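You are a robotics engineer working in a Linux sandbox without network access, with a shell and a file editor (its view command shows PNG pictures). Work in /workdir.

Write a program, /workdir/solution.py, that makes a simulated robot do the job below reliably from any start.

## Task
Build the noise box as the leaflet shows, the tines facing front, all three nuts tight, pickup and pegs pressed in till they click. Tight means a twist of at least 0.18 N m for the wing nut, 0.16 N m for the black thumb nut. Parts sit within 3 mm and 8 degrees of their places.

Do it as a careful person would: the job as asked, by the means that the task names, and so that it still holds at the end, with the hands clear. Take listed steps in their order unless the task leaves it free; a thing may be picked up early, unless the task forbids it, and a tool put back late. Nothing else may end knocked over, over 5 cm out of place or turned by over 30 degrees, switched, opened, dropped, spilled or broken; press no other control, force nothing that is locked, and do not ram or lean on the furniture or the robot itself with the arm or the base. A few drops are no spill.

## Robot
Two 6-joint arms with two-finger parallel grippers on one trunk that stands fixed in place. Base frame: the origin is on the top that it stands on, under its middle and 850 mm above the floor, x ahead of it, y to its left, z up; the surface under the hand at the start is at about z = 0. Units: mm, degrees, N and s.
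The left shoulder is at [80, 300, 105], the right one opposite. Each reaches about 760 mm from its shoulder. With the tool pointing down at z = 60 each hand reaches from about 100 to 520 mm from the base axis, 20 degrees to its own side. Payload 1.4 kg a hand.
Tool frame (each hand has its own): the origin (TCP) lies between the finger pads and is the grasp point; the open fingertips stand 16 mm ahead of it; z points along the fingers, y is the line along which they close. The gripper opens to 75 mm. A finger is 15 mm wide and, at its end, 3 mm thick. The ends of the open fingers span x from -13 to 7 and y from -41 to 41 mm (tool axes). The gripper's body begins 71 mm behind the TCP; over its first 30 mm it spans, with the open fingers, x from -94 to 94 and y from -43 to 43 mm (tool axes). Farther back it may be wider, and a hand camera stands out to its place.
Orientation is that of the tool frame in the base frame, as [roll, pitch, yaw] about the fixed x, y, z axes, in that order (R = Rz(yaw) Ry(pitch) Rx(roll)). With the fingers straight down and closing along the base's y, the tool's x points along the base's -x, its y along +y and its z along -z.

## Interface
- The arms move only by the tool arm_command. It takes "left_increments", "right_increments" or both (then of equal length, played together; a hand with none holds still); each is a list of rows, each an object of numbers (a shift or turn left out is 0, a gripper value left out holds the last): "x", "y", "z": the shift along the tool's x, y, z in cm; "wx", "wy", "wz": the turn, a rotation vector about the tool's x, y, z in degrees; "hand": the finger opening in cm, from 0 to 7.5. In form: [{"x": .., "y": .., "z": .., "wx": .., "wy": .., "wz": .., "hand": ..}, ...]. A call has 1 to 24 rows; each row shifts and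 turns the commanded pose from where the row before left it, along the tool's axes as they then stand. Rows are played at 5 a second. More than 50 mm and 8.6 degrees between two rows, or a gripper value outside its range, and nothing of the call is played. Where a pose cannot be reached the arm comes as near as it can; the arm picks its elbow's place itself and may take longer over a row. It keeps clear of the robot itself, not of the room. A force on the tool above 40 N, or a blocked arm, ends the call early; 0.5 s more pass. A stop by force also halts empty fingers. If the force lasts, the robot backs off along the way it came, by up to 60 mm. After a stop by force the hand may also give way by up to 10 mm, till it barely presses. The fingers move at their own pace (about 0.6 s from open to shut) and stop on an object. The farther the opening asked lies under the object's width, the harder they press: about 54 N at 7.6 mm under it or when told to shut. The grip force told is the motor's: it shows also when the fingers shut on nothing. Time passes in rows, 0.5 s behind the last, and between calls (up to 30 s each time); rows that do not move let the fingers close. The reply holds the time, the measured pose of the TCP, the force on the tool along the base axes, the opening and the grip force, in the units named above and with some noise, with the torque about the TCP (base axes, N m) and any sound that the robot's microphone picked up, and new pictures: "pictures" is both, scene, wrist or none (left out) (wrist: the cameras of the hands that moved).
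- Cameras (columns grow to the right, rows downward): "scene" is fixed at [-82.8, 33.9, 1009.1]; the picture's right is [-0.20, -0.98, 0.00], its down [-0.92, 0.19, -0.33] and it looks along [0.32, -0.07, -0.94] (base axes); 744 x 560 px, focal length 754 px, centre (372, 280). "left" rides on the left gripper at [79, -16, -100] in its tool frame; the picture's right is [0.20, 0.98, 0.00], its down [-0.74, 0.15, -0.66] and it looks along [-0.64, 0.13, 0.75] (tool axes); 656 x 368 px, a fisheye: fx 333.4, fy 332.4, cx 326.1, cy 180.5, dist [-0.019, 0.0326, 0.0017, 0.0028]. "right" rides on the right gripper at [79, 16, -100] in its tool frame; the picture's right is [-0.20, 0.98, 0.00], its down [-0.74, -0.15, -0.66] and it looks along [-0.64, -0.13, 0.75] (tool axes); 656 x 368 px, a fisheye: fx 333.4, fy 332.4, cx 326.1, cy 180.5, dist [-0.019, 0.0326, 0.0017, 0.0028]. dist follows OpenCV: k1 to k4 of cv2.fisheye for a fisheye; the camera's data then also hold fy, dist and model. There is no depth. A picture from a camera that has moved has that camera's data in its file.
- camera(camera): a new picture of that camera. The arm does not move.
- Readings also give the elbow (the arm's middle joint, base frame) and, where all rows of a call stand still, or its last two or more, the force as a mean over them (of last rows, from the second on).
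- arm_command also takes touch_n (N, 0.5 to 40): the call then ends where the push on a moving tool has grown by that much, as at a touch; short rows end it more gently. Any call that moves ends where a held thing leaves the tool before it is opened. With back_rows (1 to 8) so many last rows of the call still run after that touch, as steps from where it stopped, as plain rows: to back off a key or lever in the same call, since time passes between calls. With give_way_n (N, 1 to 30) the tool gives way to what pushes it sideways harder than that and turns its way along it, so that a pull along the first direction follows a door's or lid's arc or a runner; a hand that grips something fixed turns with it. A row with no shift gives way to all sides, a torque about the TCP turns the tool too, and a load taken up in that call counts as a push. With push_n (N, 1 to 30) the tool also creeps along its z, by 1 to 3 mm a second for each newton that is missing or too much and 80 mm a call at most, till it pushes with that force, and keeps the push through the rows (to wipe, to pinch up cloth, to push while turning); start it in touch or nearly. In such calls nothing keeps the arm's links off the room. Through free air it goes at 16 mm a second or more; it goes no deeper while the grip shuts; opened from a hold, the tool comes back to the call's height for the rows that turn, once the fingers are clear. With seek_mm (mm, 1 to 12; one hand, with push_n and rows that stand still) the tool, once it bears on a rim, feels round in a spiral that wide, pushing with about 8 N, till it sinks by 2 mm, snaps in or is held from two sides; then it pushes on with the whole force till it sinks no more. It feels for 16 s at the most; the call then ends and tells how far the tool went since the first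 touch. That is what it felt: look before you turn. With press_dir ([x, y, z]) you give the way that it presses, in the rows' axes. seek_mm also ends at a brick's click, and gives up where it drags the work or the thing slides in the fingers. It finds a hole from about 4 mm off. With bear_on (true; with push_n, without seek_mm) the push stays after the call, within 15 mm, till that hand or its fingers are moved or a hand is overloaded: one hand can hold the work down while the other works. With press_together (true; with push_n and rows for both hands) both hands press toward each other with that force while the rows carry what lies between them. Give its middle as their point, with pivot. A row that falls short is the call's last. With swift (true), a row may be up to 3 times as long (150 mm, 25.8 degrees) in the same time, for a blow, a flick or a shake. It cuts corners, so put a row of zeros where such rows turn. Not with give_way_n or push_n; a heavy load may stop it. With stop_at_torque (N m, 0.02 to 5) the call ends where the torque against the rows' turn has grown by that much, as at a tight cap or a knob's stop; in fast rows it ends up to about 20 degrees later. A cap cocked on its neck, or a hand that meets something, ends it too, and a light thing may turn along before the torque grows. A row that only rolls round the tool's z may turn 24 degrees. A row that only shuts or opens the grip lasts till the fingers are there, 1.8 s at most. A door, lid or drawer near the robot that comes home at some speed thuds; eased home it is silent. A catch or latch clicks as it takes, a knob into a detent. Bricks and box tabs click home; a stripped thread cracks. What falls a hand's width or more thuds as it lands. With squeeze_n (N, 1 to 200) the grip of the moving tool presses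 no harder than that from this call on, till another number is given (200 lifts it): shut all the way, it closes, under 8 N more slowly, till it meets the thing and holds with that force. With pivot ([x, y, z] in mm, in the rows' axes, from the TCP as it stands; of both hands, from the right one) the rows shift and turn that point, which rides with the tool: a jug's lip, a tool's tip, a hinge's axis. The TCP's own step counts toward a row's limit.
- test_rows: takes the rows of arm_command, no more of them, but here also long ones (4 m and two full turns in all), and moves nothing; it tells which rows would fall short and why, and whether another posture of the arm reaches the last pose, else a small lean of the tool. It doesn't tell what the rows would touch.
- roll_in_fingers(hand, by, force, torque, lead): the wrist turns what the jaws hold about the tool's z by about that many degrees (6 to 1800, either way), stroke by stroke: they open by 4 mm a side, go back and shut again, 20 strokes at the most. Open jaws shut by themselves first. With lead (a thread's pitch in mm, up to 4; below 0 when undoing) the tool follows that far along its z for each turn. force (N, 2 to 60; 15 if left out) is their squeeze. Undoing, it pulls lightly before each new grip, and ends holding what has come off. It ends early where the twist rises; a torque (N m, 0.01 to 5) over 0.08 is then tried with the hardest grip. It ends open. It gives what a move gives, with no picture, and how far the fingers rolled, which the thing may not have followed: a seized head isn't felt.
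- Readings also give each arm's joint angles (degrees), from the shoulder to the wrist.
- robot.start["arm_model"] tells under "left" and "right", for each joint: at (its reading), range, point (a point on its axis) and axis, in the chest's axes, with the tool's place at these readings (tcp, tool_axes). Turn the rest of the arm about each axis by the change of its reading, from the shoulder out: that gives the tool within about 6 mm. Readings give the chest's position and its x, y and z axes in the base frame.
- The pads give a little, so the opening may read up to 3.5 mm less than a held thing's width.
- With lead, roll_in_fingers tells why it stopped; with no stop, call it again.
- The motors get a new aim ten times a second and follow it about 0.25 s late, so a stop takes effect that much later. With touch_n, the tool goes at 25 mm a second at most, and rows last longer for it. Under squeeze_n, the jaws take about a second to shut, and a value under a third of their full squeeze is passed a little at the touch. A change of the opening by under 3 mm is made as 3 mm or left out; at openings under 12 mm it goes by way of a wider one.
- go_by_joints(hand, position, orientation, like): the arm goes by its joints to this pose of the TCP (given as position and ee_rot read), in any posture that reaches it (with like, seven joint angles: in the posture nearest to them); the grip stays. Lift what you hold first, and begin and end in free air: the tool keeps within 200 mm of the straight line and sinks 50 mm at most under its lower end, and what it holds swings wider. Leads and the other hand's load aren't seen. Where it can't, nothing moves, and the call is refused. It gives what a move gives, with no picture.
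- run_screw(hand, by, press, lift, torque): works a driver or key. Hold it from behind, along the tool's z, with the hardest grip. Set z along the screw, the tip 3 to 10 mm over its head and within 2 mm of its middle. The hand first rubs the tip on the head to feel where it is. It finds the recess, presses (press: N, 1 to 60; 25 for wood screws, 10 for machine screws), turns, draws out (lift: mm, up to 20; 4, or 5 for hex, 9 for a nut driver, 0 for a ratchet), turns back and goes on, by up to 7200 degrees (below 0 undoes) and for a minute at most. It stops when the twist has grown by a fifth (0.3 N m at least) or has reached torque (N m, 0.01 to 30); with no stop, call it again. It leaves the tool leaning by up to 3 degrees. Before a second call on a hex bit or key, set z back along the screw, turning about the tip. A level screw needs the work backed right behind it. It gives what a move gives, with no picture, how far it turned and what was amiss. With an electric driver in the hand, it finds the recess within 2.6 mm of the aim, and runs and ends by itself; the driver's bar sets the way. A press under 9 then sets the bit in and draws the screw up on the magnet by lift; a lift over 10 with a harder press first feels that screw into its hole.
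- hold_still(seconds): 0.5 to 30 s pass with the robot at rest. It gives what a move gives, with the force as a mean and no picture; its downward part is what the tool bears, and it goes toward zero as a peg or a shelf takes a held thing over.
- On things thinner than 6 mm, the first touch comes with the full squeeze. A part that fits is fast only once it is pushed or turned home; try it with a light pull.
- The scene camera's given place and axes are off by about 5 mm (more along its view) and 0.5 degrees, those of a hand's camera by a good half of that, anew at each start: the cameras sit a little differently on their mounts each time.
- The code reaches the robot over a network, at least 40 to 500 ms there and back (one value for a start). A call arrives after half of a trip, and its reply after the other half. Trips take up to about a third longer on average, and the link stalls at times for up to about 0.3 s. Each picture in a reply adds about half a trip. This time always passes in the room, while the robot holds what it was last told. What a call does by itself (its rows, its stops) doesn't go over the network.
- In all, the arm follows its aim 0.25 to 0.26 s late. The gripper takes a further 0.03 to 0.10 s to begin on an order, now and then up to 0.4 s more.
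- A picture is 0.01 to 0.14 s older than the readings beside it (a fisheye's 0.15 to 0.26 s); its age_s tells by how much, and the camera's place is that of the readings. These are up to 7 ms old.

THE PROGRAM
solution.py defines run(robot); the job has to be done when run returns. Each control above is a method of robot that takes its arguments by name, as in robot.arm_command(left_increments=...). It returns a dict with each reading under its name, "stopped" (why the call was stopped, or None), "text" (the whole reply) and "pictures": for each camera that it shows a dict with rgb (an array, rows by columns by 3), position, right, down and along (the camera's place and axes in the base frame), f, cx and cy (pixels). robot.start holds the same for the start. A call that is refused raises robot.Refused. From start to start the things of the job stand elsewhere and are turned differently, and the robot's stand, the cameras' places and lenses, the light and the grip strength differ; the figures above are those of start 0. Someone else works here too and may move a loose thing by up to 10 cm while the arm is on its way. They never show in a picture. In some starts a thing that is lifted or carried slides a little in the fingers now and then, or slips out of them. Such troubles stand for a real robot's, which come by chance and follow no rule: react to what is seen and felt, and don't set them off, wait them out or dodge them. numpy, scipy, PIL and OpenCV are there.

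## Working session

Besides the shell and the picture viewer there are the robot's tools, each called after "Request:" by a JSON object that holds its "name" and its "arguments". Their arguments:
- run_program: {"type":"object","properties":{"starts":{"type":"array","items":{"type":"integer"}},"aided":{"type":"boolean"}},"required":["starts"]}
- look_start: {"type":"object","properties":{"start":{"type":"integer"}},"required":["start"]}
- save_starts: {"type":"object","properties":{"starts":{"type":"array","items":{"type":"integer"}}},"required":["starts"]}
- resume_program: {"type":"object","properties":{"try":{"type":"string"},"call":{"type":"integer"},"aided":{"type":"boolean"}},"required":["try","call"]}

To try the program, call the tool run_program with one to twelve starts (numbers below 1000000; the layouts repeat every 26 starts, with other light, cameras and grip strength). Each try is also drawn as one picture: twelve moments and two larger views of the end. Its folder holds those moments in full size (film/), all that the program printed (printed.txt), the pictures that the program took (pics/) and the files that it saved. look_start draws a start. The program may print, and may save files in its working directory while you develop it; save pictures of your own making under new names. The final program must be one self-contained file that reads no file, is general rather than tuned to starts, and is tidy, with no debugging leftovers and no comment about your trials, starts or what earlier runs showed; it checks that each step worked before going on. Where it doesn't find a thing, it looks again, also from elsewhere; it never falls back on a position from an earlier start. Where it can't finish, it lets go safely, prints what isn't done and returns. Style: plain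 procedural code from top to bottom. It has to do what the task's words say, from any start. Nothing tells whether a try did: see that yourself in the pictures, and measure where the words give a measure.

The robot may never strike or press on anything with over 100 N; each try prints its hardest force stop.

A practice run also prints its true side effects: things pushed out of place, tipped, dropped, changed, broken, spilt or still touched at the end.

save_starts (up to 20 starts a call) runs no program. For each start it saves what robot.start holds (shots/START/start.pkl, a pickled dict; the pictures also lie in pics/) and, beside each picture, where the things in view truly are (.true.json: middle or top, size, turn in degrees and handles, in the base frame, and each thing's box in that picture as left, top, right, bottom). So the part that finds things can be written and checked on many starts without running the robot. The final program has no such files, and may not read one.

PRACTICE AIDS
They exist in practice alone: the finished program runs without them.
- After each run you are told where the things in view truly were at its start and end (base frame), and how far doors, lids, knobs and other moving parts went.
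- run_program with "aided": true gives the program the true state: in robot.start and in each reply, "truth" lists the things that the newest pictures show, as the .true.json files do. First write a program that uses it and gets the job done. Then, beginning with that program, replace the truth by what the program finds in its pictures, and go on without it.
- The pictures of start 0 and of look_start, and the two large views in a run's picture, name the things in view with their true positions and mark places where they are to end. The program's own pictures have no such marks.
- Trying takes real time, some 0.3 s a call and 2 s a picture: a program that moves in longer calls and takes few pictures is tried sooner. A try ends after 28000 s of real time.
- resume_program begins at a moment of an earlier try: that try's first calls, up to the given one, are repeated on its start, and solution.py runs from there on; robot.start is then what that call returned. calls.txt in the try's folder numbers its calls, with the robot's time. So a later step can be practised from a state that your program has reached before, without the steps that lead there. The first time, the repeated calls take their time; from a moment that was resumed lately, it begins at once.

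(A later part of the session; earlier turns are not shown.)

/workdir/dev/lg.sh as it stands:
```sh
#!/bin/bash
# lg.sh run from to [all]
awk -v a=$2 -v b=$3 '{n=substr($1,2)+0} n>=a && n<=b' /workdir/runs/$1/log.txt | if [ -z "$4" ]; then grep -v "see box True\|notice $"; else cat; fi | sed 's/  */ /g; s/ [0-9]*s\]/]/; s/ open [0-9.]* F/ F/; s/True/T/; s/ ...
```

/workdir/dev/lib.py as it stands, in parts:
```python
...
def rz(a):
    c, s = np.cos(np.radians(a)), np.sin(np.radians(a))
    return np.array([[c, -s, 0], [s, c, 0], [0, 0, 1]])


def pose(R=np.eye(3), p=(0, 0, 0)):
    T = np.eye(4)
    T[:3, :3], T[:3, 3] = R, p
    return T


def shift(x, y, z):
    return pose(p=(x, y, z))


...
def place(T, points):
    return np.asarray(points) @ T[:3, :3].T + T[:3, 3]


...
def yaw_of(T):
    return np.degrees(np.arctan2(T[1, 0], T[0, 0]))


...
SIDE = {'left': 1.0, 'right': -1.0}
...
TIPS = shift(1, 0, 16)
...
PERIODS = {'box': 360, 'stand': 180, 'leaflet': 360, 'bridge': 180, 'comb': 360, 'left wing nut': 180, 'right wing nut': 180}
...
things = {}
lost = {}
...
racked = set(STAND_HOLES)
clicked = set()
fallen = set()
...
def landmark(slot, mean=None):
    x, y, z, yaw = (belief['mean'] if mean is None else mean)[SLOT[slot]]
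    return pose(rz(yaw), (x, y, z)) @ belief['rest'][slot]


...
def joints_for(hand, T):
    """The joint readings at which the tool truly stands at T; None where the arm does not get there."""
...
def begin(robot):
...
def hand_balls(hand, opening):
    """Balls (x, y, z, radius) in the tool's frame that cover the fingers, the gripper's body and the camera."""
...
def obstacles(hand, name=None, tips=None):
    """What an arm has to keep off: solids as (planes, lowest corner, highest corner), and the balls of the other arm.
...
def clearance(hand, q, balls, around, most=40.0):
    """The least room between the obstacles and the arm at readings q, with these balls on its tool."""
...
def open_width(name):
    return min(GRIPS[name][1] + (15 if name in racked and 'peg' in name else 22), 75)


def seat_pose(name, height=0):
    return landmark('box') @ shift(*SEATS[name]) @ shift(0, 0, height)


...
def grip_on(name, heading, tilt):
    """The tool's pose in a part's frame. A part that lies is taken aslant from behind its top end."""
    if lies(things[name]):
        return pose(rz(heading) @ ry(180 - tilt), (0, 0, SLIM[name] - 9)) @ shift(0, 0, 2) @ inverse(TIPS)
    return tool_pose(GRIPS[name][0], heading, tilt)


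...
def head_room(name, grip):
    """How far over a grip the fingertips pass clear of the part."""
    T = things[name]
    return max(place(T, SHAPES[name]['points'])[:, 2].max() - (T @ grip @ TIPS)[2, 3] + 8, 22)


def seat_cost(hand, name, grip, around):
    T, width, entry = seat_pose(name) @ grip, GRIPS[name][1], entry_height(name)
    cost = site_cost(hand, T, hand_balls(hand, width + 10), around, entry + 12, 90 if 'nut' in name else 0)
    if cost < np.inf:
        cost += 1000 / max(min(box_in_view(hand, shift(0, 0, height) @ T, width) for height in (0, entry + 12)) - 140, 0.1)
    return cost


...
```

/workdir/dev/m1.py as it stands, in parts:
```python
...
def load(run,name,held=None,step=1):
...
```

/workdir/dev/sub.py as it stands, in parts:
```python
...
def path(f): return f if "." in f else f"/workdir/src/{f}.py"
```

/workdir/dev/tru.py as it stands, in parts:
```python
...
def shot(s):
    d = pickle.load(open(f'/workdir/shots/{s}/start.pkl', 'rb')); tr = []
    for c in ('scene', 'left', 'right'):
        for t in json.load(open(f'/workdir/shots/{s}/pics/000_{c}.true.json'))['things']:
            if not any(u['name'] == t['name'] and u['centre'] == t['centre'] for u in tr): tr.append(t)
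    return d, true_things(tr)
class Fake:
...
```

Request:
{"name": "run_program", "arguments": {"starts": [17,6,16,63,67,72,76,56,54,65,73,75], "aided": true}}

```text
start 17: the program ran to its end; ended at 2769 s after 1261 calls; force stops 0; side effects: none; picture: runs/027_start17/film.png
truly, at the start (base frame, mm): noise box body middle [215.0, -33.0, 55.0], turned -108.0 degrees; walnut bridge middle [386.0, -333.0, 5.0], turned -76.0 degrees; tine comb middle [398.0, 61.0, 5.0], turned -97.0 degrees; long black sleeve middle [137.0, -235.0, 15.0], turned -115.0 degrees; large bell middle [217.0, -289.0, 12.0], turned -65.0 degrees; short white sleeve middle [224.0, -211.0, 11.0], turned -98.0 degrees; small bell middle [319.0, -341.0, 10.0], turned -93.0 degrees; wing nut middle [414.0, -38.0, 9.0], turned -46.0 degrees; wing nut middle [388.0, -122.0, 9.0], turned 14.0 degrees; orange pickup middle [387.0, -196.0, 11.0], turned -97.0 degrees; black thumb nut middle [296.0, -228.0, 5.0], turned -99.0 degrees; short spring peg middle [268.0, 231.0, 36.0], turned -54.0 degrees; long spring peg middle [277.0, 293.0, 50.0], turned -54.0 degrees; red tone peg middle [206.0, 240.0, 35.0], turned -54.0 degrees; yellow tone peg middle [303.0, 257.0, 43.0], turned -54.0 degrees; green tone peg middle [232.0, 205.0, 51.0], turned -54.0 degrees
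truly, at the end (base frame, mm): noise box body middle [214.0, -32.0, 55.0], turned -108.0 degrees; walnut bridge middle [224.0, 35.0, 48.0], turned 72.0 degrees; tine comb middle [201.0, 44.0, 57.0], turned -108.0 degrees; large bell middle [161.0, -106.0, 64.0], turned -5.0 degrees; small bell middle [160.0, -105.0, 91.0], turned -48.0 degrees; wing nut middle [215.0, 8.0, 70.0], turned -24.0 degrees; wing nut middle [233.0, 65.0, 70.0], turned 140.0 degrees; orange pickup middle [181.0, -36.0, 44.0], turned -50.0 degrees; black thumb nut middle [161.0, -105.0, 106.0], turned -90.0 degrees; short spring peg middle [249.0, -98.0, 61.0], turned -180.0 degrees; long spring peg middle [235.0, -144.0, 75.0], turned -60.0 degrees; red tone peg middle [299.0, 54.0, 60.0], turned -137.0 degrees; yellow tone peg middle [288.0, 21.0, 68.0], turned -161.0 degrees; green tone peg middle [278.0, -11.0, 76.0], turned -108.0 degrees; blue tone peg middle [267.0, -43.0, 84.0], turned -76.0 degrees; wooden peg rack middle [254.0, 249.0, 9.0], turned -53.0 degrees
black sleeve: the black sleeve does not go on
black sleeve: the black sleeve does not go on
  !! call 695 arm_command None ['left hand out of reach, approached as far as the arm can: row 3 (row 3: the arm would meet the other arm; short by 5.0 mm and 1.0 degrees)']
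black sleeve: the way to the black sleeve is blocked
  !! call 1147 arm_command stopped in row 9 (left hand): the arm was blocked; the commanded pose is now the measured one []
  !! call 1150 arm_command stopped in row 9 (left hand): the arm was blocked; the commanded pose is now the measured one []
long spring: the long spring does not click
  !! call 1172 arm_command stopped in row 10 (left hand): the arm was blocked; the commanded pose is now the measured one []
  !! call 1175 arm_command stopped in row 8 (left hand): the arm was blocked; the commanded pose is now the measured one []
long spring: the long spring does not click
The noise box is built.
calls 1261 time 2768.9

start 6: the program ran to its end; ended at 2164 s after 916 calls; force stops 0; side effects: none; picture: runs/027_start6/film.png
truly, at the start (base frame, mm): noise box body middle [272.0, 15.0, 55.0], turned -90.0 degrees; walnut bridge middle [431.0, -280.0, 5.0], turned -90.0 degrees; tine comb middle [449.0, 58.0, 5.0], turned -89.0 degrees; long black sleeve middle [264.0, -177.0, 15.0], turned -119.0 degrees; large bell middle [166.0, -298.0, 12.0], turned -84.0 degrees; short white sleeve middle [196.0, -204.0, 11.0], turned -65.0 degrees; small bell middle [338.0, -284.0, 10.0], turned -104.0 degrees; wing nut middle [402.0, -33.0, 9.0], turned -7.0 degrees; wing nut middle [463.0, -25.0, 9.0], turned 36.0 degrees; orange pickup middle [383.0, -163.0, 11.0], turned -70.0 degrees; black thumb nut middle [272.0, -279.0, 5.0], turned -130.0 degrees; short spring peg middle [363.0, 203.0, 36.0], turned -75.0 degrees; long spring peg middle [392.0, 258.0, 51.0], turned -75.0 degrees; red tone peg middle [309.0, 234.0, 35.0], turned -75.0 degrees; yellow tone peg middle [406.0,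 214.0, 43.0], turned -75.0 degrees; green tone peg middle [321.0, 191.0, 51.0], turned -75.0 degrees
truly, at the end (base frame, mm): noise box body middle [271.0, 15.0, 55.0], turned -90.0 degrees; walnut bridge middle [259.0, 82.0, 48.0], turned -90.0 degrees; tine comb middle [235.0, 83.0, 57.0], turned -90.0 degrees; large bell middle [242.0, -71.0, 64.0], turned 91.0 degrees; small bell middle [242.0, -71.0, 91.0], turned -71.0 degrees; wing nut middle [259.0, 113.0, 70.0], turned -69.0 degrees; wing nut middle [259.0, 53.0, 70.0], turned 119.0 degrees; orange pickup middle [241.0, 1.0, 44.0], turned 2.0 degrees; black thumb nut middle [243.0, -71.0, 106.0], turned -3.0 degrees; short spring peg middle [325.0, -38.0, 61.0], turned -50.0 degrees; long spring peg middle [325.0, -85.0, 75.0], turned -94.0 degrees; red tone peg middle [326.0, 122.0, 60.0], turned -124.0 degrees; yellow tone peg middle [325.0, 88.0, 68.0], turned -153.0 degrees; green tone peg middle [325.0, 54.0, 76.0], turned -137.0 degrees; blue tone peg middle [325.0, 20.0, 84.0], turned -77.0 degrees; wooden peg rack middle [357.0, 224.0, 9.0], turned -75.0 degrees
The noise box is built.
calls 916 time 2163.4

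start 16: the program ran to its end; ended at 2782 s after 1348 calls; force stops 0; side effects: none; picture: runs/027_start16/film.png
truly, at the start (base frame, mm): noise box body middle [295.0, 11.0, 55.0], turned -84.0 degrees; walnut bridge middle [437.0, -296.0, 5.0], turned -83.0 degrees; tine comb middle [442.0, 88.0, 5.0], turned -95.0 degrees; long black sleeve middle [163.0, -139.0, 15.0], turned -102.0 degrees; large bell middle [160.0, -222.0, 12.0], turned -58.0 degrees; short white sleeve middle [287.0, -250.0, 11.0], turned -72.0 degrees; small bell middle [312.0, -299.0, 10.0], turned -89.0 degrees; wing nut middle [423.0, -48.0, 9.0], turned -8.0 degrees; wing nut middle [356.0, -160.0, 9.0], turned -10.0 degrees; orange pickup middle [422.0, -140.0, 11.0], turned -84.0 degrees; black thumb nut middle [374.0, -266.0, 5.0], turned -71.0 degrees; short spring peg middle [265.0, 222.0, 36.0], turned -57.0 degrees; long spring peg middle [278.0, 282.0, 50.0], turned -57.0 degrees; red tone peg middle [204.0, 235.0, 35.0], turned -57.0 degrees; yellow tone peg middle [302.0, 245.0, 43.0], turned -57.0 degrees; green tone peg middle [228.0, 198.0, 51.0], turned -57.0 degrees
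truly, at the end (base frame, mm): noise box body middle [294.0, 11.0, 55.0], turned -84.0 degrees; walnut bridge middle [275.0, 77.0, 48.0], turned 96.0 degrees; tine comb middle [252.0, 75.0, 57.0], turned -84.0 degrees; large bell middle [276.0, -78.0, 64.0], turned 7.0 degrees; small bell middle [276.0, -77.0, 91.0], turned -40.0 degrees; wing nut middle [278.0, 48.0, 70.0], turned 122.0 degrees; wing nut middle [272.0, 107.0, 70.0], turned 137.0 degrees; orange pickup middle [266.0, -6.0, 44.0], turned -19.0 degrees; black thumb nut middle [275.0, -77.0, 106.0], turned 61.0 degrees; short spring peg middle [353.0, -35.0, 61.0], turned -39.0 degrees; long spring peg middle [229.0, 332.0, 8.0], turned -70.0 degrees; red tone peg middle [337.0, 124.0, 60.0], turned -113.0 degrees; yellow tone peg middle [340.0, 90.0, 68.0], turned -143.0 degrees; green tone peg middle [344.0, 56.0, 76.0], turned -85.0 degrees; blue tone peg middle [347.0, 23.0, 84.0], turned -53.0 degrees; wooden peg rack middle [253.0, 240.0, 9.0], turned -57.0 degrees
  !! call 1175 arm_command stopped in row 10 (left hand): the arm was blocked; the commanded pose is now the measured one []
  !! call 1178 arm_command stopped in row 9 (left hand): the arm was blocked; the commanded pose is now the measured one []
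long spring: the long spring does not click
long spring: the long spring is not seen in the fingers
long spring: the long spring is not seen clearly
long spring: the long spring is not seen clearly
Not done: long spring
calls 1348 time 2782.3

start 63: the program ran to its end; ended at 2053 s after 964 calls; force stops 0; side effects: none; picture: runs/027_start63/film.png
truly, at the start (base frame, mm): noise box body middle [196.0, -32.0, 55.0], turned -114.0 degrees; walnut bridge middle [397.0, -288.0, 5.0], turned -89.0 degrees; tine comb middle [412.0, 116.0, 5.0], turned -106.0 degrees; long black sleeve middle [190.0, -226.0, 15.0], turned -94.0 degrees; large bell middle [159.0, -315.0, 12.0], turned -71.0 degrees; short white sleeve middle [365.0, -145.0, 11.0], turned -94.0 degrees; small bell middle [251.0, -272.0, 10.0], turned -89.0 degrees; wing nut middle [430.0, -27.0, 9.0], turned -23.0 degrees; wing nut middle [397.0, -87.0, 9.0], turned 8.0 degrees; orange pickup middle [394.0, -187.0, 11.0], turned -98.0 degrees; black thumb nut middle [338.0, -227.0, 5.0], turned -115.0 degrees; short spring peg middle [282.0, 193.0, 36.0], turned -75.0 degrees; long spring peg middle [313.0, 247.0, 50.0], turned -75.0 degrees; red tone peg middle [228.0, 224.0, 35.0], turned -75.0 degrees; yellow tone peg middle [324.0, 204.0, 43.0], turned -75.0 degrees; blue tone peg middle [270.0, 235.0, 59.0], turned -75.0 degrees
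truly, at the end (base frame, mm): noise box body middle [194.0, -31.0, 55.0], turned -113.0 degrees; walnut bridge middle [208.0, 36.0, 48.0], turned -113.0 degrees; tine comb middle [187.0, 46.0, 57.0], turned -112.0 degrees; large bell middle [134.0, -100.0, 64.0], turned 27.0 degrees; small bell middle [134.0, -100.0, 91.0], turned -52.0 degrees; wing nut middle [197.0, 9.0, 70.0], turned -23.0 degrees; wing nut middle [220.0, 64.0, 70.0], turned 138.0 degrees; orange pickup middle [161.0, -32.0, 44.0], turned -13.0 degrees; black thumb nut middle [135.0, -100.0, 106.0], turned -26.0 degrees; short spring peg middle [223.0, -100.0, 61.0], turned 174.0 degrees; long spring peg middle [206.0, -145.0, 75.0], turned -127.0 degrees; red tone peg middle [285.0, 48.0, 60.0], turned -142.0 degrees; yellow tone peg middle [272.0, 17.0, 68.0], turned -170.0 degrees; green tone peg middle [259.0, -15.0, 76.0], turned -142.0 degrees; blue tone peg middle [246.0, -46.0, 84.0], turned -96.0 degrees; wooden peg rack middle [276.0, 214.0, 9.0], turned -75.0 degrees
truly, parts that move: fume fan switch turns from -12 (shut) to 12 (open) degrees: -12 at the start, -12 to -12 on the way, -12 at the end
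thumb nut: there is no way to the thumb nut
The noise box is built.
calls 964 time 2053.1

start 67: the program ran to its end; ended at 2510 s after 1086 calls; force stops 0; side effects: none; picture: runs/027_start67/film.png
truly, at the start (base frame, mm): noise box body middle [301.0, -23.0, 55.0], turned -92.0 degrees; walnut bridge middle [466.0, -290.0, 5.0], turned -62.0 degrees; tine comb middle [317.0, 209.0, 5.0], turned -101.0 degrees; long black sleeve middle [213.0, -198.0, 15.0], turned -101.0 degrees; large bell middle [208.0, -286.0, 12.0], turned -117.0 degrees; short white sleeve middle [294.0, -205.0, 11.0], turned -78.0 degrees; small bell middle [378.0, -274.0, 10.0], turned -88.0 degrees; wing nut middle [440.0, -41.0, 9.0], turned -6.0 degrees; wing nut middle [434.0, -86.0, 9.0], turned 22.0 degrees; orange pickup middle [306.0, -270.0, 11.0], turned -70.0 degrees; black thumb nut middle [455.0, -163.0, 5.0], turned -105.0 degrees; short spring peg middle [186.0, 149.0, 36.0], turned -90.0 degrees; long spring peg middle [230.0, 193.0, 50.0], turned -90.0 degrees; red tone peg middle [142.0, 193.0, 35.0], turned -90.0 degrees; yellow tone peg middle [230.0, 149.0, 43.0], turned -90.0 degrees; green tone peg middle [142.0, 149.0, 51.0], turned -90.0 degrees
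truly, at the end (base frame, mm): noise box body middle [301.0, -23.0, 55.0], turned -92.0 degrees; walnut bridge middle [291.0, 45.0, 48.0], turned 88.0 degrees; tine comb middle [268.0, 47.0, 57.0], turned -92.0 degrees; large bell middle [269.0, -108.0, 64.0], turned -45.0 degrees; small bell middle [269.0, -108.0, 91.0], turned -47.0 degrees; wing nut middle [290.0, 15.0, 70.0], turned 115.0 degrees; wing nut middle [293.0, 75.0, 70.0], turned 38.0 degrees; orange pickup middle [270.0, -36.0, 44.0], turned 3.0 degrees; black thumb nut middle [269.0, -108.0, 106.0], turned -85.0 degrees; short spring peg middle [125.0, 120.0, 36.0], turned -112.0 degrees; long spring peg middle [183.0, 138.0, 50.0], turned -121.0 degrees; red tone peg middle [359.0, 82.0, 60.0], turned -124.0 degrees; yellow tone peg middle [358.0, 48.0, 68.0], turned -48.0 degrees; green tone peg middle [356.0, 14.0, 76.0], turned -134.0 degrees; blue tone peg middle [135.0, 158.0, 59.0], turned -102.0 degrees; used carbon filter middle [527.0, 460.0, 104.0]
  !! call 764 arm_command None ["right hand out of reach, approached as far as the arm can: row 1 (row 1: the arm can't take that pose from this posture; short by 0.0 mm and 3.0 degrees)"]
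green peg: the green peg is no longer in its place
blue peg: the blue peg is not seen clearly
blue peg: the blue peg is no longer in its place
blue peg: the blue peg is not seen clearly
blue peg: the blue peg is not seen clearly
Not done: blue peg, short spring, long spring
calls 1086 time 2509.5

start 72: the program ran to its end; ended at 2168 s after 1026 calls; force stops 0; side effects: none; picture: runs/027_start72/film.png
truly, at the start (base frame, mm): noise box body middle [260.0, -48.0, 55.0], turned -84.0 degrees; walnut bridge middle [380.0, -339.0, 5.0], turned -56.0 degrees; tine comb middle [422.0, 91.0, 5.0], turned -74.0 degrees; long black sleeve middle [265.0, -250.0, 15.0], turned -85.0 degrees; large bell middle [164.0, -262.0, 12.0], turned -61.0 degrees; short white sleeve middle [234.0, -217.0, 11.0], turned -67.0 degrees; small bell middle [276.0, -354.0, 10.0], turned -99.0 degrees; wing nut middle [393.0, -143.0, 9.0], turned -10.0 degrees; wing nut middle [455.0, -37.0, 9.0], turned 2.0 degrees; orange pickup middle [453.0, -136.0, 11.0], turned -107.0 degrees; black thumb nut middle [356.0, -227.0, 5.0], turned -74.0 degrees; short spring peg middle [232.0, 163.0, 36.0], turned -108.0 degrees; long spring peg middle [287.0, 192.0, 50.0], turned -108.0 degrees; red tone peg middle [204.0, 219.0, 35.0], turned -108.0 degrees; yellow tone peg middle [274.0, 150.0, 43.0], turned -108.0 degrees; green tone peg middle [190.0, 177.0, 51.0], turned -108.0 degrees
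truly, at the end (base frame, mm): noise box body middle [259.0, -46.0, 55.0], turned -84.0 degrees; walnut bridge middle [239.0, 20.0, 48.0], turned 97.0 degrees; tine comb middle [215.0, 18.0, 57.0], turned -84.0 degrees; large bell middle [241.0, -135.0, 64.0], turned 96.0 degrees; small bell middle [240.0, -134.0, 91.0], turned -48.0 degrees; wing nut middle [236.0, 51.0, 70.0], turned 51.0 degrees; wing nut middle [242.0, -9.0, 70.0], turned 82.0 degrees; orange pickup middle [230.0, -63.0, 44.0], turned -55.0 degrees; black thumb nut middle [240.0, -134.0, 106.0], turned 60.0 degrees; short spring peg middle [318.0, -91.0, 61.0], turned 124.0 degrees; long spring peg middle [324.0, -139.0, 75.0], turned -115.0 degrees; red tone peg middle [300.0, 68.0, 60.0], turned 20.0 degrees; yellow tone peg middle [304.0, 34.0, 68.0], turned -144.0 degrees; green tone peg middle [308.0, 0.0, 76.0], turned -114.0 degrees; blue tone peg middle [312.0, -34.0, 84.0], turned -99.0 degrees; wooden peg rack middle [239.0, 184.0, 9.0], turned -108.0 degrees
right wing nut: the right wing nut does not go on
The noise box is built.
calls 1026 time 2167.9

start 76: the program ran to its end; ended at 1994 s after 948 calls; force stops 1, the hardest at 40 N; side effects: none; picture: runs/027_start76/film.png
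truly, at the start (base frame, mm): noise box body middle [247.0, -16.0, 55.0], turned -113.0 degrees; walnut bridge middle [452.0, -232.0, 5.0], turned -82.0 degrees; tine comb middle [444.0, 72.0, 5.0], turned -103.0 degrees; long black sleeve middle [194.0, -213.0, 15.0], turned -118.0 degrees; large bell middle [282.0, -298.0, 12.0], turned -92.0 degrees; short white sleeve middle [396.0, -127.0, 11.0], turned -85.0 degrees; small bell middle [380.0, -331.0, 10.0], turned -74.0 degrees; wing nut middle [452.0, -27.0, 9.0], turned -38.0 degrees; wing nut middle [445.0, -91.0, 9.0], turned 19.0 degrees; orange pickup middle [448.0, -136.0, 11.0], turned -87.0 degrees; black thumb nut middle [387.0, -198.0, 5.0], turned -85.0 degrees; short spring peg middle [204.0, 184.0, 36.0], turned -90.0 degrees; long spring peg middle [248.0, 228.0, 50.0], turned -90.0 degrees; red tone peg middle [160.0, 228.0, 35.0], turned -90.0 degrees; yellow tone peg middle [248.0, 184.0, 43.0], turned -90.0 degrees; green tone peg middle [160.0, 184.0, 51.0], turned -90.0 degrees
truly, at the end (base frame, mm): noise box body middle [246.0, -16.0, 55.0], turned -112.0 degrees; walnut bridge middle [261.0, 51.0, 48.0], turned -112.0 degrees; tine comb middle [239.0, 61.0, 57.0], turned -112.0 degrees; large bell middle [187.0, -84.0, 64.0], turned -54.0 degrees; small bell middle [187.0, -84.0, 91.0], turned -37.0 degrees; wing nut middle [250.0, 24.0, 70.0], turned -42.0 degrees; wing nut middle [272.0, 79.0, 70.0], turned 21.0 degrees; orange pickup middle [213.0, -17.0, 44.0], turned -63.0 degrees; black thumb nut middle [187.0, -84.0, 106.0], turned -1.0 degrees; short spring peg middle [276.0, -85.0, 61.0], turned -66.0 degrees; long spring peg middle [257.0, -129.0, 75.0], turned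 -97.0 degrees; red tone peg middle [337.0, 63.0, 60.0], turned -157.0 degrees; yellow tone peg middle [324.0, 32.0, 68.0], turned -96.0 degrees; green tone peg middle [311.0, 1.0, 76.0], turned -97.0 degrees; blue tone peg middle [298.0, -31.0, 84.0], turned -112.0 degrees; wooden peg rack middle [204.0, 206.0, 9.0], turned -90.0 degrees
  !! call 115 arm_command stopped in row 4 (right hand): the force on the tool passed its limit at 40 N (the readings are from after the stop); the commanded pose is now the measured one []
The noise box is built.
calls 948 time 1993.8

start 56: the program ran to its end; ended at 1946 s after 916 calls; force stops 0; side effects: none; picture: runs/027_start56/film.png
truly, at the start (base frame, mm): noise box body middle [199.0, -18.0, 55.0], turned -83.0 degrees; walnut bridge middle [397.0, -292.0, 5.0], turned -68.0 degrees; tine comb middle [391.0, 135.0, 5.0], turned -97.0 degrees; long black sleeve middle [146.0, -232.0, 15.0], turned -80.0 degrees; large bell middle [215.0, -334.0, 12.0], turned -102.0 degrees; short white sleeve middle [360.0, -95.0, 11.0], turned -84.0 degrees; small bell middle [327.0, -314.0, 10.0], turned -74.0 degrees; wing nut middle [350.0, 27.0, 9.0], turned -17.0 degrees; wing nut middle [344.0, -41.0, 9.0], turned -18.0 degrees; orange pickup middle [393.0, -148.0, 11.0], turned -69.0 degrees; black thumb nut middle [218.0, -255.0, 5.0], turned -87.0 degrees; short spring peg middle [247.0, 237.0, 36.0], turned -89.0 degrees; long spring peg middle [291.0, 281.0, 50.0], turned -89.0 degrees; red tone peg middle [203.0, 280.0, 35.0], turned -89.0 degrees; yellow tone peg middle [291.0, 237.0, 43.0], turned -89.0 degrees; green tone peg middle [203.0, 236.0, 51.0], turned -89.0 degrees
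truly, at the end (base frame, mm): noise box body middle [198.0, -17.0, 55.0], turned -83.0 degrees; walnut bridge middle [178.0, 48.0, 48.0], turned 96.0 degrees; tine comb middle [154.0, 47.0, 57.0], turned -84.0 degrees; large bell middle [179.0, -106.0, 64.0], turned -96.0 degrees; small bell middle [180.0, -106.0, 91.0], turned -23.0 degrees; wing nut middle [182.0, 19.0, 70.0], turned -30.0 degrees; wing nut middle [175.0, 79.0, 70.0], turned -57.0 degrees; orange pickup middle [170.0, -35.0, 44.0], turned -18.0 degrees; black thumb nut middle [180.0, -106.0, 106.0], turned 45.0 degrees; short spring peg middle [258.0, -63.0, 61.0], turned -114.0 degrees; long spring peg middle [264.0, -111.0, 75.0], turned -113.0 degrees; red tone peg middle [239.0, 96.0, 60.0], turned 22.0 degrees; yellow tone peg middle [243.0, 62.0, 68.0], turned -142.0 degrees; green tone peg middle [247.0, 29.0, 76.0], turned 171.0 degrees; blue tone peg middle [251.0, -5.0, 84.0], turned 171.0 degrees; wooden peg rack middle [247.0, 259.0, 9.0], turned -89.0 degrees
white sleeve: the white sleeve is not seen on its seat
The noise box is built.
calls 916 time 1946.1

start 54: the program ran to its end; ended at 81 s after 40 calls; force stops 0; side effects: none; picture: runs/027_start54/film.png
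truly, at the start (base frame, mm): noise box body middle [276.0, -30.0, 55.0], turned -92.0 degrees; walnut bridge middle [493.0, -288.0, 5.0], turned -92.0 degrees; tine comb middle [438.0, 61.0, 5.0], turned -71.0 degrees; long black sleeve middle [131.0, -81.0, 15.0], turned -124.0 degrees; large bell middle [164.0, -256.0, 12.0], turned -113.0 degrees; short white sleeve middle [242.0, -254.0, 11.0], turned -117.0 degrees; small bell middle [376.0, -276.0, 10.0], turned -91.0 degrees; wing nut middle [438.0, -41.0, 9.0], turned -2.0 degrees; wing nut middle [403.0, -97.0, 9.0], turned 10.0 degrees; orange pickup middle [429.0, -164.0, 11.0], turned -85.0 degrees; black thumb nut middle [459.0, -103.0, 5.0], turned -100.0 degrees; short spring peg middle [359.0, 209.0, 36.0], turned -95.0 degrees; long spring peg middle [407.0, 249.0, 50.0], turned -95.0 degrees; red tone peg middle [319.0, 257.0, 35.0], turned -95.0 degrees; yellow tone peg middle [403.0, 205.0, 43.0], turned -95.0 degrees; green tone peg middle [315.0, 213.0, 51.0], turned -95.0 degrees
truly, at the end (base frame, mm): noise box body middle [276.0, -30.0, 55.0], turned -92.0 degrees; walnut bridge middle [493.0, -288.0, 5.0], turned -92.0 degrees; tine comb middle [438.0, 61.0, 5.0], turned -71.0 degrees; long black sleeve middle [131.0, -81.0, 15.0], turned -124.0 degrees; large bell middle [164.0, -256.0, 12.0], turned -113.0 degrees; short white sleeve middle [242.0, -254.0, 11.0], turned -117.0 degrees; small bell middle [376.0, -276.0, 10.0], turned -91.0 degrees; wing nut middle [438.0, -41.0, 9.0], turned -2.0 degrees; wing nut middle [403.0, -97.0, 9.0], turned 10.0 degrees; orange pickup middle [429.0, -164.0, 11.0], turned -85.0 degrees; black thumb nut middle [459.0, -103.0, 5.0], turned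 -100.0 degrees; short spring peg middle [359.0, 209.0, 36.0], turned -95.0 degrees; long spring peg middle [407.0, 249.0, 50.0], turned -95.0 degrees; red tone peg middle [319.0, 257.0, 35.0], turned -95.0 degrees; yellow tone peg middle [403.0, 205.0, 43.0], turned -95.0 degrees; green tone peg middle [315.0, 213.0, 51.0], turned -95.0 degrees
bridge: there is no room to take the bridge
bridge: there is no room to take the bridge
bridge: there is no room to take the bridge
bridge: there is no room to take the bridge
Not done: bridge, comb, left wing nut, right wing nut, pickup, black sleeve, large bell, white sleeve, small bell, thumb nut, red peg, yellow peg, green peg, blue peg, short spring, long spring
calls 40 time 81.2

start 65: the program ran to its end; ended at 2395 s after 1171 calls; force stops 0; side effects: none; picture: runs/027_start65/film.png
truly, at the start (base frame, mm): noise box body middle [203.0, -24.0, 55.0], turned -98.0 degrees; walnut bridge middle [452.0, -285.0, 5.0], turned -84.0 degrees; tine comb middle [367.0, 68.0, 5.0], turned -113.0 degrees; long black sleeve middle [201.0, -206.0, 15.0], turned -85.0 degrees; large bell middle [233.0, -297.0, 12.0], turned -99.0 degrees; short white sleeve middle [325.0, -134.0, 11.0], turned -89.0 degrees; small bell middle [329.0, -280.0, 10.0], turned -57.0 degrees; wing nut middle [392.0, -52.0, 9.0], turned 1.0 degrees; wing nut middle [384.0, -143.0, 9.0], turned 2.0 degrees; orange pickup middle [339.0, -84.0, 11.0], turned -92.0 degrees; black thumb nut middle [367.0, -197.0, 5.0], turned -111.0 degrees; short spring peg middle [240.0, 208.0, 36.0], turned -68.0 degrees; long spring peg middle [264.0, 265.0, 50.0], turned -68.0 degrees; red tone peg middle [183.0, 232.0, 35.0],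 turned -68.0 degrees; yellow tone peg middle [281.0, 225.0, 43.0], turned -68.0 degrees; green tone peg middle [199.0, 192.0, 51.0], turned -68.0 degrees
truly, at the end (base frame, mm): noise box body middle [200.0, -20.0, 55.0], turned -98.0 degrees; walnut bridge middle [197.0, 49.0, 48.0], turned 82.0 degrees; tine comb middle [174.0, 52.0, 57.0], turned -98.0 degrees; large bell middle [161.0, -101.0, 64.0], turned -32.0 degrees; small bell middle [161.0, -101.0, 91.0], turned -20.0 degrees; wing nut middle [194.0, 20.0, 70.0], turned -28.0 degrees; wing nut middle [202.0, 79.0, 70.0], turned -44.0 degrees; orange pickup middle [169.0, -29.0, 44.0], turned -54.0 degrees; black thumb nut middle [161.0, -101.0, 106.0], turned -12.0 degrees; short spring peg middle [247.0, -79.0, 61.0], turned -128.0 degrees; long spring peg middle [240.0, -126.0, 75.0], turned -83.0 degrees; red tone peg middle [268.0, 80.0, 60.0], turned -129.0 degrees; yellow tone peg middle [264.0, 46.0, 68.0], turned -157.0 degrees; green tone peg middle [259.0, 13.0, 76.0], turned -112.0 degrees; blue tone peg middle [255.0, -21.0, 84.0], turned -82.0 degrees; wooden peg rack middle [232.0, 228.0, 9.0], turned -68.0 degrees
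left wing nut: the fingers missed the left wing nut
left wing nut: the fingers missed the left wing nut
right wing nut: the right wing nut does not go on
right wing nut: the right wing nut does not go on
The noise box is built.
calls 1171 time 2395.2

start 73: the program ran to its end; ended at 1315 s after 571 calls; force stops 0; side effects: none; picture: runs/027_start73/film.png
truly, at the start (base frame, mm): noise box body middle [207.0, -43.0, 55.0], turned -84.0 degrees; walnut bridge middle [372.0, -279.0, 5.0], turned -97.0 degrees; tine comb middle [395.0, 112.0, 5.0], turned -81.0 degrees; long black sleeve middle [211.0, -256.0, 15.0], turned -75.0 degrees; large bell middle [170.0, -324.0, 12.0], turned -72.0 degrees; short white sleeve middle [254.0, -209.0, 11.0], turned -73.0 degrees; small bell middle [249.0, -305.0, 10.0], turned -90.0 degrees; wing nut middle [404.0, -49.0, 9.0], turned -17.0 degrees; wing nut middle [370.0, -5.0, 9.0], turned 38.0 degrees; orange pickup middle [377.0, -139.0, 11.0], turned -83.0 degrees; black thumb nut middle [362.0, -192.0, 5.0], turned -55.0 degrees; short spring peg middle [259.0, 175.0, 36.0], turned -79.0 degrees; long spring peg middle [294.0, 227.0, 50.0], turned -79.0 degrees; red tone peg middle [207.0, 210.0, 35.0], turned -79.0 degrees; yellow tone peg middle [302.0, 183.0, 43.0], turned -79.0 degrees; green tone peg middle [215.0, 167.0, 51.0], turned -79.0 degrees
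truly, at the end (base frame, mm): noise box body middle [207.0, -42.0, 55.0], turned -84.0 degrees; walnut bridge middle [187.0, 24.0, 48.0], turned -84.0 degrees; tine comb middle [164.0, 23.0, 57.0], turned -84.0 degrees; long black sleeve middle [187.0, -130.0, 58.0], turned -10.0 degrees; large bell middle [170.0, -324.0, 12.0], turned -72.0 degrees; short white sleeve middle [254.0, -209.0, 11.0], turned -73.0 degrees; small bell middle [249.0, -305.0, 10.0], turned -90.0 degrees; wing nut middle [191.0, -5.0, 70.0], turned 132.0 degrees; wing nut middle [185.0, 55.0, 70.0], turned -59.0 degrees; orange pickup middle [178.0, -59.0, 44.0], turned -34.0 degrees; black thumb nut middle [362.0, -192.0, 5.0], turned -55.0 degrees; short spring peg middle [259.0, 175.0, 36.0], turned -79.0 degrees; long spring peg middle [294.0, 227.0, 50.0], turned -79.0 degrees; red tone peg middle [207.0, 210.0, 35.0], turned -79.0 degrees; yellow tone peg middle [302.0, 183.0, 43.0], turned -79.0 degrees; green tone peg middle [215.0, 167.0, 51.0], turned -79.0 degrees
_joints it found no way there; nothing moved
  !! call 494 arm_command None ["right hand out of reach, approached as far as the arm can: row 4 (row 4: the arm would meet the robot's body; short by 10.0 mm and 5.0 degrees)"]
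  !! call 496 arm_command None ["right hand out of reach, approached as far as the arm can: row 2 (row 2: the arm would meet the robot's body; short by 8.0 mm and 2.0 degrees)"]
  !! call 498 arm_command None ["right hand out of reach, approached as far as the arm can: row 2 (row 2: the arm would meet the robot's body; short by 12.0 mm and 3.0 degrees)"]
  !! call 500 arm_command None ["right hand out of reach, approached as far as the arm can: row 2 (row 2: the arm would meet the robot's body; short by 14.0 mm and 4.0 degrees)"]
  !! call 502 arm_command None ["right hand out of reach, approached as far as the arm can: row 2 (row 2: the arm would meet the robot's body; short by 15.0 mm and 4.0 degrees)"]
  !! call 505 arm_command None ["right hand out of reach, approached as far as the arm can: row 2 (row 2: the arm would meet the robot's body; short by 3.0 mm and 1.0 degrees)"]
  !! call 507 arm_command None ["right hand out of reach, approached as far as the arm can: row 2 (row 2: the arm would meet the robot's body; short by 18.0 mm and 5.0 degrees)"]
  !! call 509 arm_command None ["right hand out of reach, approached as far as the arm can: row 2 (row 2: the arm would meet the robot's body; short by 18.0 mm and 5.0 degrees)"]
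  !! call 511 arm_command None ["right hand out of reach, approached as far as the arm can: row 2 (row 2: the arm would meet the robot's body; short by 18.0 mm and 5.0 degrees)"]
  !! call 513 arm_command None ["right hand out of reach, approached as far as the arm can: row 2 (row 2: the arm would meet the robot's body; short by 20.0 mm and 5.0 degrees)"]
  !! call 515 arm_command None ["right hand out of reach, approached as far as the arm can: row 2 (row 2: the arm would meet the robot's body; short by 19.0 mm and 5.0 degrees)"]
large bell: the fingers do not get round the large bell
large bell: the fingers do not get round the large bell
  !! call 565 arm_command None ["right hand out of reach, approached as far as the arm can: row 4 (row 4: the arm would meet the robot's body; short by 3.0 mm and 0.0 degrees)"]
large bell: the way to the large bell is blocked
Not done: large bell, white sleeve, small bell, thumb nut, red peg, yellow peg, green peg, blue peg, short spring, long spring
calls 570 time 1314.6

start 75: the program ran to its end; ended at 156 s after 83 calls; force stops 0; side effects: none; picture: runs/027_start75/film.png
truly, at the start (base frame, mm): noise box body middle [195.0, -32.0, 55.0], turned -78.0 degrees; walnut bridge middle [373.0, -294.0, 5.0], turned -82.0 degrees; tine comb middle [367.0, 81.0, 5.0], turned -100.0 degrees; long black sleeve middle [335.0, -168.0, 15.0], turned -107.0 degrees; large bell middle [168.0, -285.0, 12.0], turned -94.0 degrees; short white sleeve middle [187.0, -218.0, 11.0], turned -114.0 degrees; small bell middle [311.0, -278.0, 10.0], turned -85.0 degrees; wing nut middle [336.0, -103.0, 9.0], turned -19.0 degrees; wing nut middle [377.0, -57.0, 9.0], turned 16.0 degrees; orange pickup middle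 [408.0, -136.0, 11.0], turned -103.0 degrees; black thumb nut middle [424.0, -195.0, 5.0], turned -85.0 degrees; short spring peg middle [278.0, 207.0, 36.0], turned -85.0 degrees; long spring peg middle [318.0, 255.0, 50.0], turned -85.0 degrees; red tone peg middle [230.0, 247.0, 35.0], turned -85.0 degrees; yellow tone peg middle [322.0, 211.0, 43.0], turned -85.0 degrees; green tone peg middle [234.0, 204.0, 51.0], turned -85.0 degrees
truly, at the end (base frame, mm): noise box body middle [195.0, -32.0, 55.0], turned -78.0 degrees; walnut bridge middle [169.0, 32.0, 48.0], turned 102.0 degrees; tine comb middle [422.0, 126.0, 5.0], turned -100.0 degrees; long black sleeve middle [335.0, -168.0, 15.0], turned -107.0 degrees; large bell middle [168.0, -285.0, 12.0], turned -94.0 degrees; short white sleeve middle [187.0, -218.0, 11.0], turned -114.0 degrees; small bell middle [311.0, -278.0, 10.0], turned -85.0 degrees; wing nut middle [336.0, -103.0, 9.0], turned -19.0 degrees; wing nut middle [377.0, -57.0, 9.0], turned 16.0 degrees; orange pickup middle [408.0, -136.0, 11.0], turned -103.0 degrees; black thumb nut middle [424.0, -195.0, 5.0], turned -85.0 degrees; short spring peg middle [278.0, 207.0, 36.0], turned -85.0 degrees; long spring peg middle [318.0, 255.0, 50.0], turned -85.0 degrees; red tone peg middle [230.0, 247.0, 35.0], turned -85.0 degrees; yellow tone peg middle [322.0, 211.0, 43.0], turned -85.0 degrees; green tone peg middle [234.0, 204.0, 51.0], turned -85.0 degrees
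comb: there is no room to take the comb
comb: there is no room to take the comb
comb: there is no room to take the comb
comb: there is no room to take the comb
Not done: comb, left wing nut, right wing nut, pickup, black sleeve, large bell, white sleeve, small bell, thumb nut, red peg, yellow peg, green peg, blue peg, short spring, long spring
calls 83 time 156.0
```

```bash
cd /workdir; ls runs | grep 027; bash dev/lg.sh 027_start54 0 50 | tail -25; echo; bash dev/lg.sh 027_start75 66 90 | tail -20; cat dev/p1.py
```

```text
027_start16
027_start17
027_start54
027_start56
027_start6
027_start63
027_start65
027_start67
027_start72
027_start73
027_start75
027_start76
[7] travel left T [317.6 -6.2 230.3]
[13] travel left T [289.4 57.3 208.7]
[14] notice stand [367.2 224.1 0] new; bridge [503.2 -296.5 0] new; comb [468.1 62.1 0] new; left wing nut [412.1 -105.3 0] new; right wing nut [446.5
[15] travel left T [331.6 -27.9 189.6]
[16] notice black sleeve [137.8 -86.4 0] new; large bell [171.2 -261.4 0] new
[17] travel left T [326.0 31.8 169.1]
[18] notice leaflet [530.5 -147.0 0] moved 38; white sleeve [248.6 -260.3 0] new
[19] travel left T [290.7 294.8 356.4]
[20] travel right T [312.4 -77.3 230.9]
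[26] travel right T [269.6 -129.1 208.6]
[27] notice left wing nut [398.7 -109.1 0] moved 12; white sleeve [235.2 -262.4 0] moved 14
[28] travel right T [321.9 -51.3 190.8]
[29] notice leaflet [520.0 -146.8 0] moved 10; comb [458.4 56.5 0] moved 10; right wing nut [433.4 -52.2 0] moved 12
[30] travel right T [310.1 -107.3 168.2]
[31] notice pickup [421.8 -176.4 0] moved 17; small bell [365.9 -286.5 0] moved 20
[32] travel right T [275.9 -310.4 335.1]
[32] STATE 32 before bridge
[32] PLAN bridge None
[32] TROUBLE there is no room to take the bridge
[34] PLAN bridge None
[34] TROUBLE there is no room to take the bridge
[36] PLAN bridge None
[36] TROUBLE there is no room to take the bridge
[38] PLAN bridge None
[38] TROUBLE there is no room to take the bridge

[68] travel left T [365.1 82.3 75.6]
[69] see comb False 0.03/0.06 22 [-0.6 3.6 -0.1 0 0 3.9]
[72] travel left T [361.9 75.1 103.7]
[73] notice comb [439.5 117.5 0] new
[73] PLAN comb None
[73] TROUBLE there is no room to take the comb
[76] travel left T [278.2 294.7 342.9]
[77] PLAN comb None
[77] TROUBLE there is no room to take the comb
[79] PLAN comb None
[79] TROUBLE there is no room to take the comb
[81] PLAN comb None
[81] TROUBLE there is no room to take the comb
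from tru import *
import time, sys
off = float(sys.argv[1])
for s in map(int, sys.argv[2:]):
    d, T = shot(s); err = add_stand(T); begin(Fake(d)); things.clear(); mounted.clear(); racked.update(STAND_HOLES)
    T = {k: shift(off, 0, 0) @ X for k, X in T.items()}
    set_landmark('box', T.pop('box'), (1, 1, 1, 1)); things.update(T); find_leaflet(developed(d['pictures']['scene'], 'scene'))
    for h in SIDE: arms[h]['q'] = PARKED
    t = time.time(); out = []
    for n in SEATS:
        if n in things:
            P = plan_grip(n)
            if P:
                h, tips = P['hand'], GRIPS[n][0]; tilt = np.degrees(np.arcsin(-P['grip'][2, 0]))
                a = clearance(h, joints_for(h, things[n] @ P['grip']), hand_balls(h, open_width(n)), obstacles(h, n, place(things[n], tips)))
                arms[h]['load'] = dict(name=n, pose=inverse(P['grip'])); turn = plan_turn(h); arms[h]['load'] = None
                if turn is None: out.append(n + ':NOTURN;')
                else:
                    b = clearance(h, joints_for(h, seat_pose(n) @ pose(rz(turn)) @ P['grip']), hand_balls(h, GRIPS[n][1] + 10), obstacles(h, n, place(seat_pose(n), tips)))
                    if min(a, b) < 7 or abs(tilt) > 20 or (n in SOCKETS and tilt < -10): out.append(f"{n}:{h[0]} t{tilt:.0f} {a:.0f}/{b:.0f};")
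            else: out.append(n + ':NONE;')
            del things[n]
        mounted[n] = shift(*SEATS[n])
    print(s, ' '.join(out), round(time.time() - t), flush=True)
```

View /workdir/runs/027_start75/film.png

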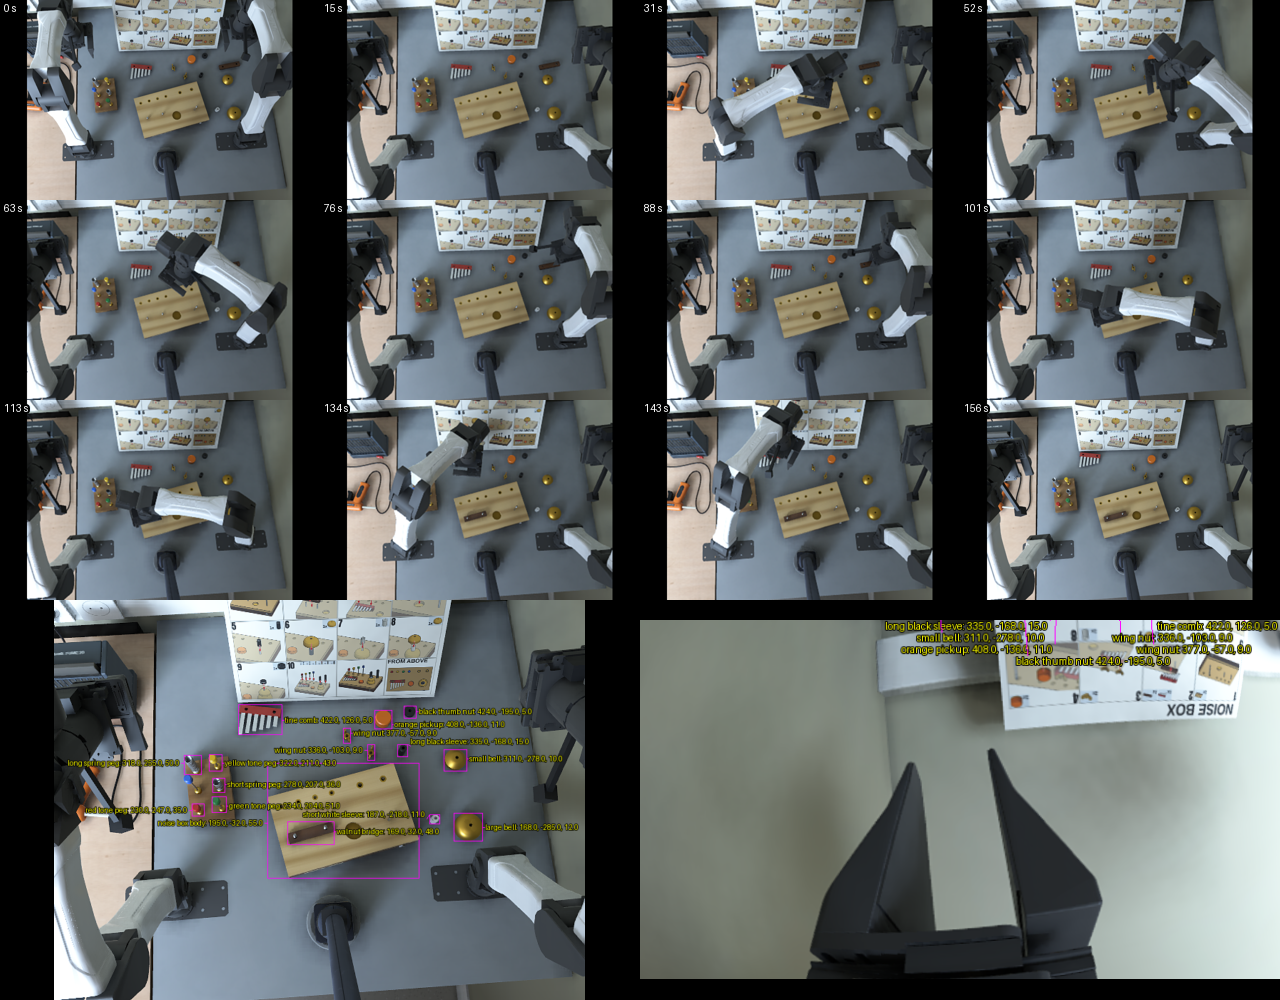

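```bash
cd /workdir/dev; cat tru.py | head -40; cat > w1.py <<'E'
# why is there no grip: w1.py RUN state name [x y z yaw]
from tru import *
import sys, glob
def load_state(run, n):
    s = int(run.split('start')[1]); d, T = shot(s % 26); begin(Fake(d))
    S = pickle.load(open(f'/workdir/runs/{run}/state{n}.pkl', 'rb'))
    for dd, ss in zip((belief, arms, things, mounted, session), S): dd.update(ss)
    racked.intersection_update(S[5]); clicked.update(S[6]); lost.update(S[7]); fallen.update(S[8])
if __name__ == '__main__':
    run, n, name = sys.argv[1], int(sys.argv[2]), sys.argv[3]
    load_state(run, n)
    if len(sys.argv) > 4:
        x, y, z, yaw = map(float, sys.argv[4:8]); things[name] = pose(rz(yaw), (x, y, z))
    print('part', things[name][:3, 3].round(), yaw_of(things[name]), 'leaflet', things['leaflet'][:3, 3].round(), yaw_of(things['leaflet']), 'box', landmark('box')[:3, 3].round())
    for hand in SIDE:
        tips = place(grip_on(name, 0, 0), TIPS[:3, 3])
        at_pick, at_seat = (obstacles(hand, name, place(T, tips)) for T in (things[name], seat_pose(name)))
        wide = hand_balls(hand, open_width(name)); rise = head_room(name, grip_on(name, 0, 0)) + 3
        for h in (0, 180) if name in PERIODS else range(0, 360, 30):
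            out = []
            for tilt in (-40, -32, -24, -16, -8, 0, 8, 16, 24, 32, 40):
                T = things[name] @ grip_on(name, h, tilt); path = [joints_for(hand, shift(0, 0, z) @ T) for z in (-4, 0, rise / 2, rise)]
                s = seat_cost(hand, name, grip_on(name, h, tilt), at_seat)
                out.append(('--' if any(q is None for q in path) else '%.0f' % min(clearance(hand, q, wide, at_pick, 20) for q in path[1:])) + ('/%.0f' % s if s < np.inf else '/x'))
            print(hand, h, ' '.join(out))
E
python3 w1.py 027_start54 32 bridge; ls ../runs/027_start75/; python3 w1.py 027_start75 $(ls ../runs/027_start75/ | grep state | sed 's/state//; s/.pkl//' | sort -n | tail -1) comb 439.5 117.5 0 -100
```

```text
from lib import *
import lib, pickle, json
np.set_printoptions(precision=2, suppress=True, linewidth=200)
TN = {'walnut bridge': 'bridge', 'tine comb': 'comb', 'orange pickup': 'pickup', 'long black sleeve': 'black sleeve', 'short white sleeve': 'white sleeve', 'black thumb nut': 'thumb nut', 'large bell': 'large bell', 'small bell': 'small bell',
      'red tone peg': 'red peg', 'yellow tone peg': 'yellow peg', 'green tone peg': 'green peg', 'blue tone peg': 'blue peg', 'short spring peg': 'short spring', 'long spring peg': 'long spring'}
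HOLE = {'red peg': 0, 'green peg': 1, 'blue peg': 2, 'short spring': 3, 'long spring': 4, 'yellow peg': 5}
def true_things(truth):
    out = {}; wings = []
    for t in truth:
        T = pose(rz(t['yaw']), t['centre'][:2] + [t['foot_top_z'][0]])
        if t['name'] == 'noise box body': out['box'] = shift(0, 0, BOX_TOP) @ T
        elif t['name'] == 'wing nut': wings.append(T)
        elif t['name'] == 'wooden peg rack': pass
        elif t['name'] in TN: out[TN[t['name']]] = T @ shift(0, 24, 0) if t['name'] == 'tine comb' else T
    for n, T in zip(('left wing nut', 'right wing nut'), sorted(wings, key=lambda T: -T[1, 3])): out[n] = T
    return out
def add_stand(out):
    have = [n for n in HOLE if n in out]
    A = np.array([STAND_HOLES[n] for n in have], float); B = np.array([out[n][:2, 3] for n in have]); a, b = A - A.mean(0), B - B.mean(0)
    yaw = np.degrees(np.arctan2((a[:, 0] * b[:, 1] - a[:, 1] * b[:, 0]).sum(), (a * b).sum())); R = rz(yaw)
    S = pose(R, np.r_[B.mean(0) - R[:2, :2] @ A.mean(0), 0]); out['stand'] = S
    err = max(length(place(S, (*STAND_HOLES[n], 6))[:2] - out[n][:2, 3]) for n in have)
    for n in HOLE: out.setdefault(n, S @ shift(*STAND_HOLES[n], 6))
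    return err
def shot(s):
    d = pickle.load(open(f'/workdir/shots/{s}/start.pkl', 'rb')); tr = []
    for c in ('scene', 'left', 'right'):
        for t in json.load(open(f'/workdir/shots/{s}/pics/000_{c}.true.json'))['things']:
            if not any(u['name'] == t['name'] and u['centre'] == t['centre'] for u in tr): tr.append(t)
    return d, true_things(tr)
class Fake:
    def __init__(s, d): s.start = d
part [ 503. -296.    0.] 88.17215752339885 leaflet [ 521. -146.   -0.] -91.14681781549803 box [272. -39.  43.]
left 0 --/x --/x --/x --/x --/x --/17 --/15 --/13 --/13 --/14 --/15
left 180 --/x --/x --/x --/x --/x --/x --/x --/x --/x --/x --/x
right 0 -22/x -14/x -8/x -5/x -5/x -4/x -5/x -5/x -14/x -23/x -33/x
right 180 -75/x -56/x -34/x -10/x -5/x -4/19 -5/15 -5/13 -5/16 -5/x -5/x
calls.txt
film
film.png
fits.pkl
log.txt
pics
printed.txt
rec.pkl
solution.py
state32.pkl
state64.pkl
part [440. 118.   0.] -100.0 leaflet [456. -44.  -0.] -91.53561117315826 box [187. -34.  43.]
left 0 --/x --/x 0/x 0/x -0/14 -1/11 -1/11 -1/12 -1/13 -1/14 -1/15
left 180 -6/x -3/x -2/x -1/x -1/x -1/x -0/x 0/x 0/x 0/x --/x
right 0 --/x --/x --/x --/x --/x --/x --/x --/x --/x --/x --/x
right 180 --/x --/x --/x --/x --/54 --/17 --/16 --/14 --/13 0/15 0/25
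```

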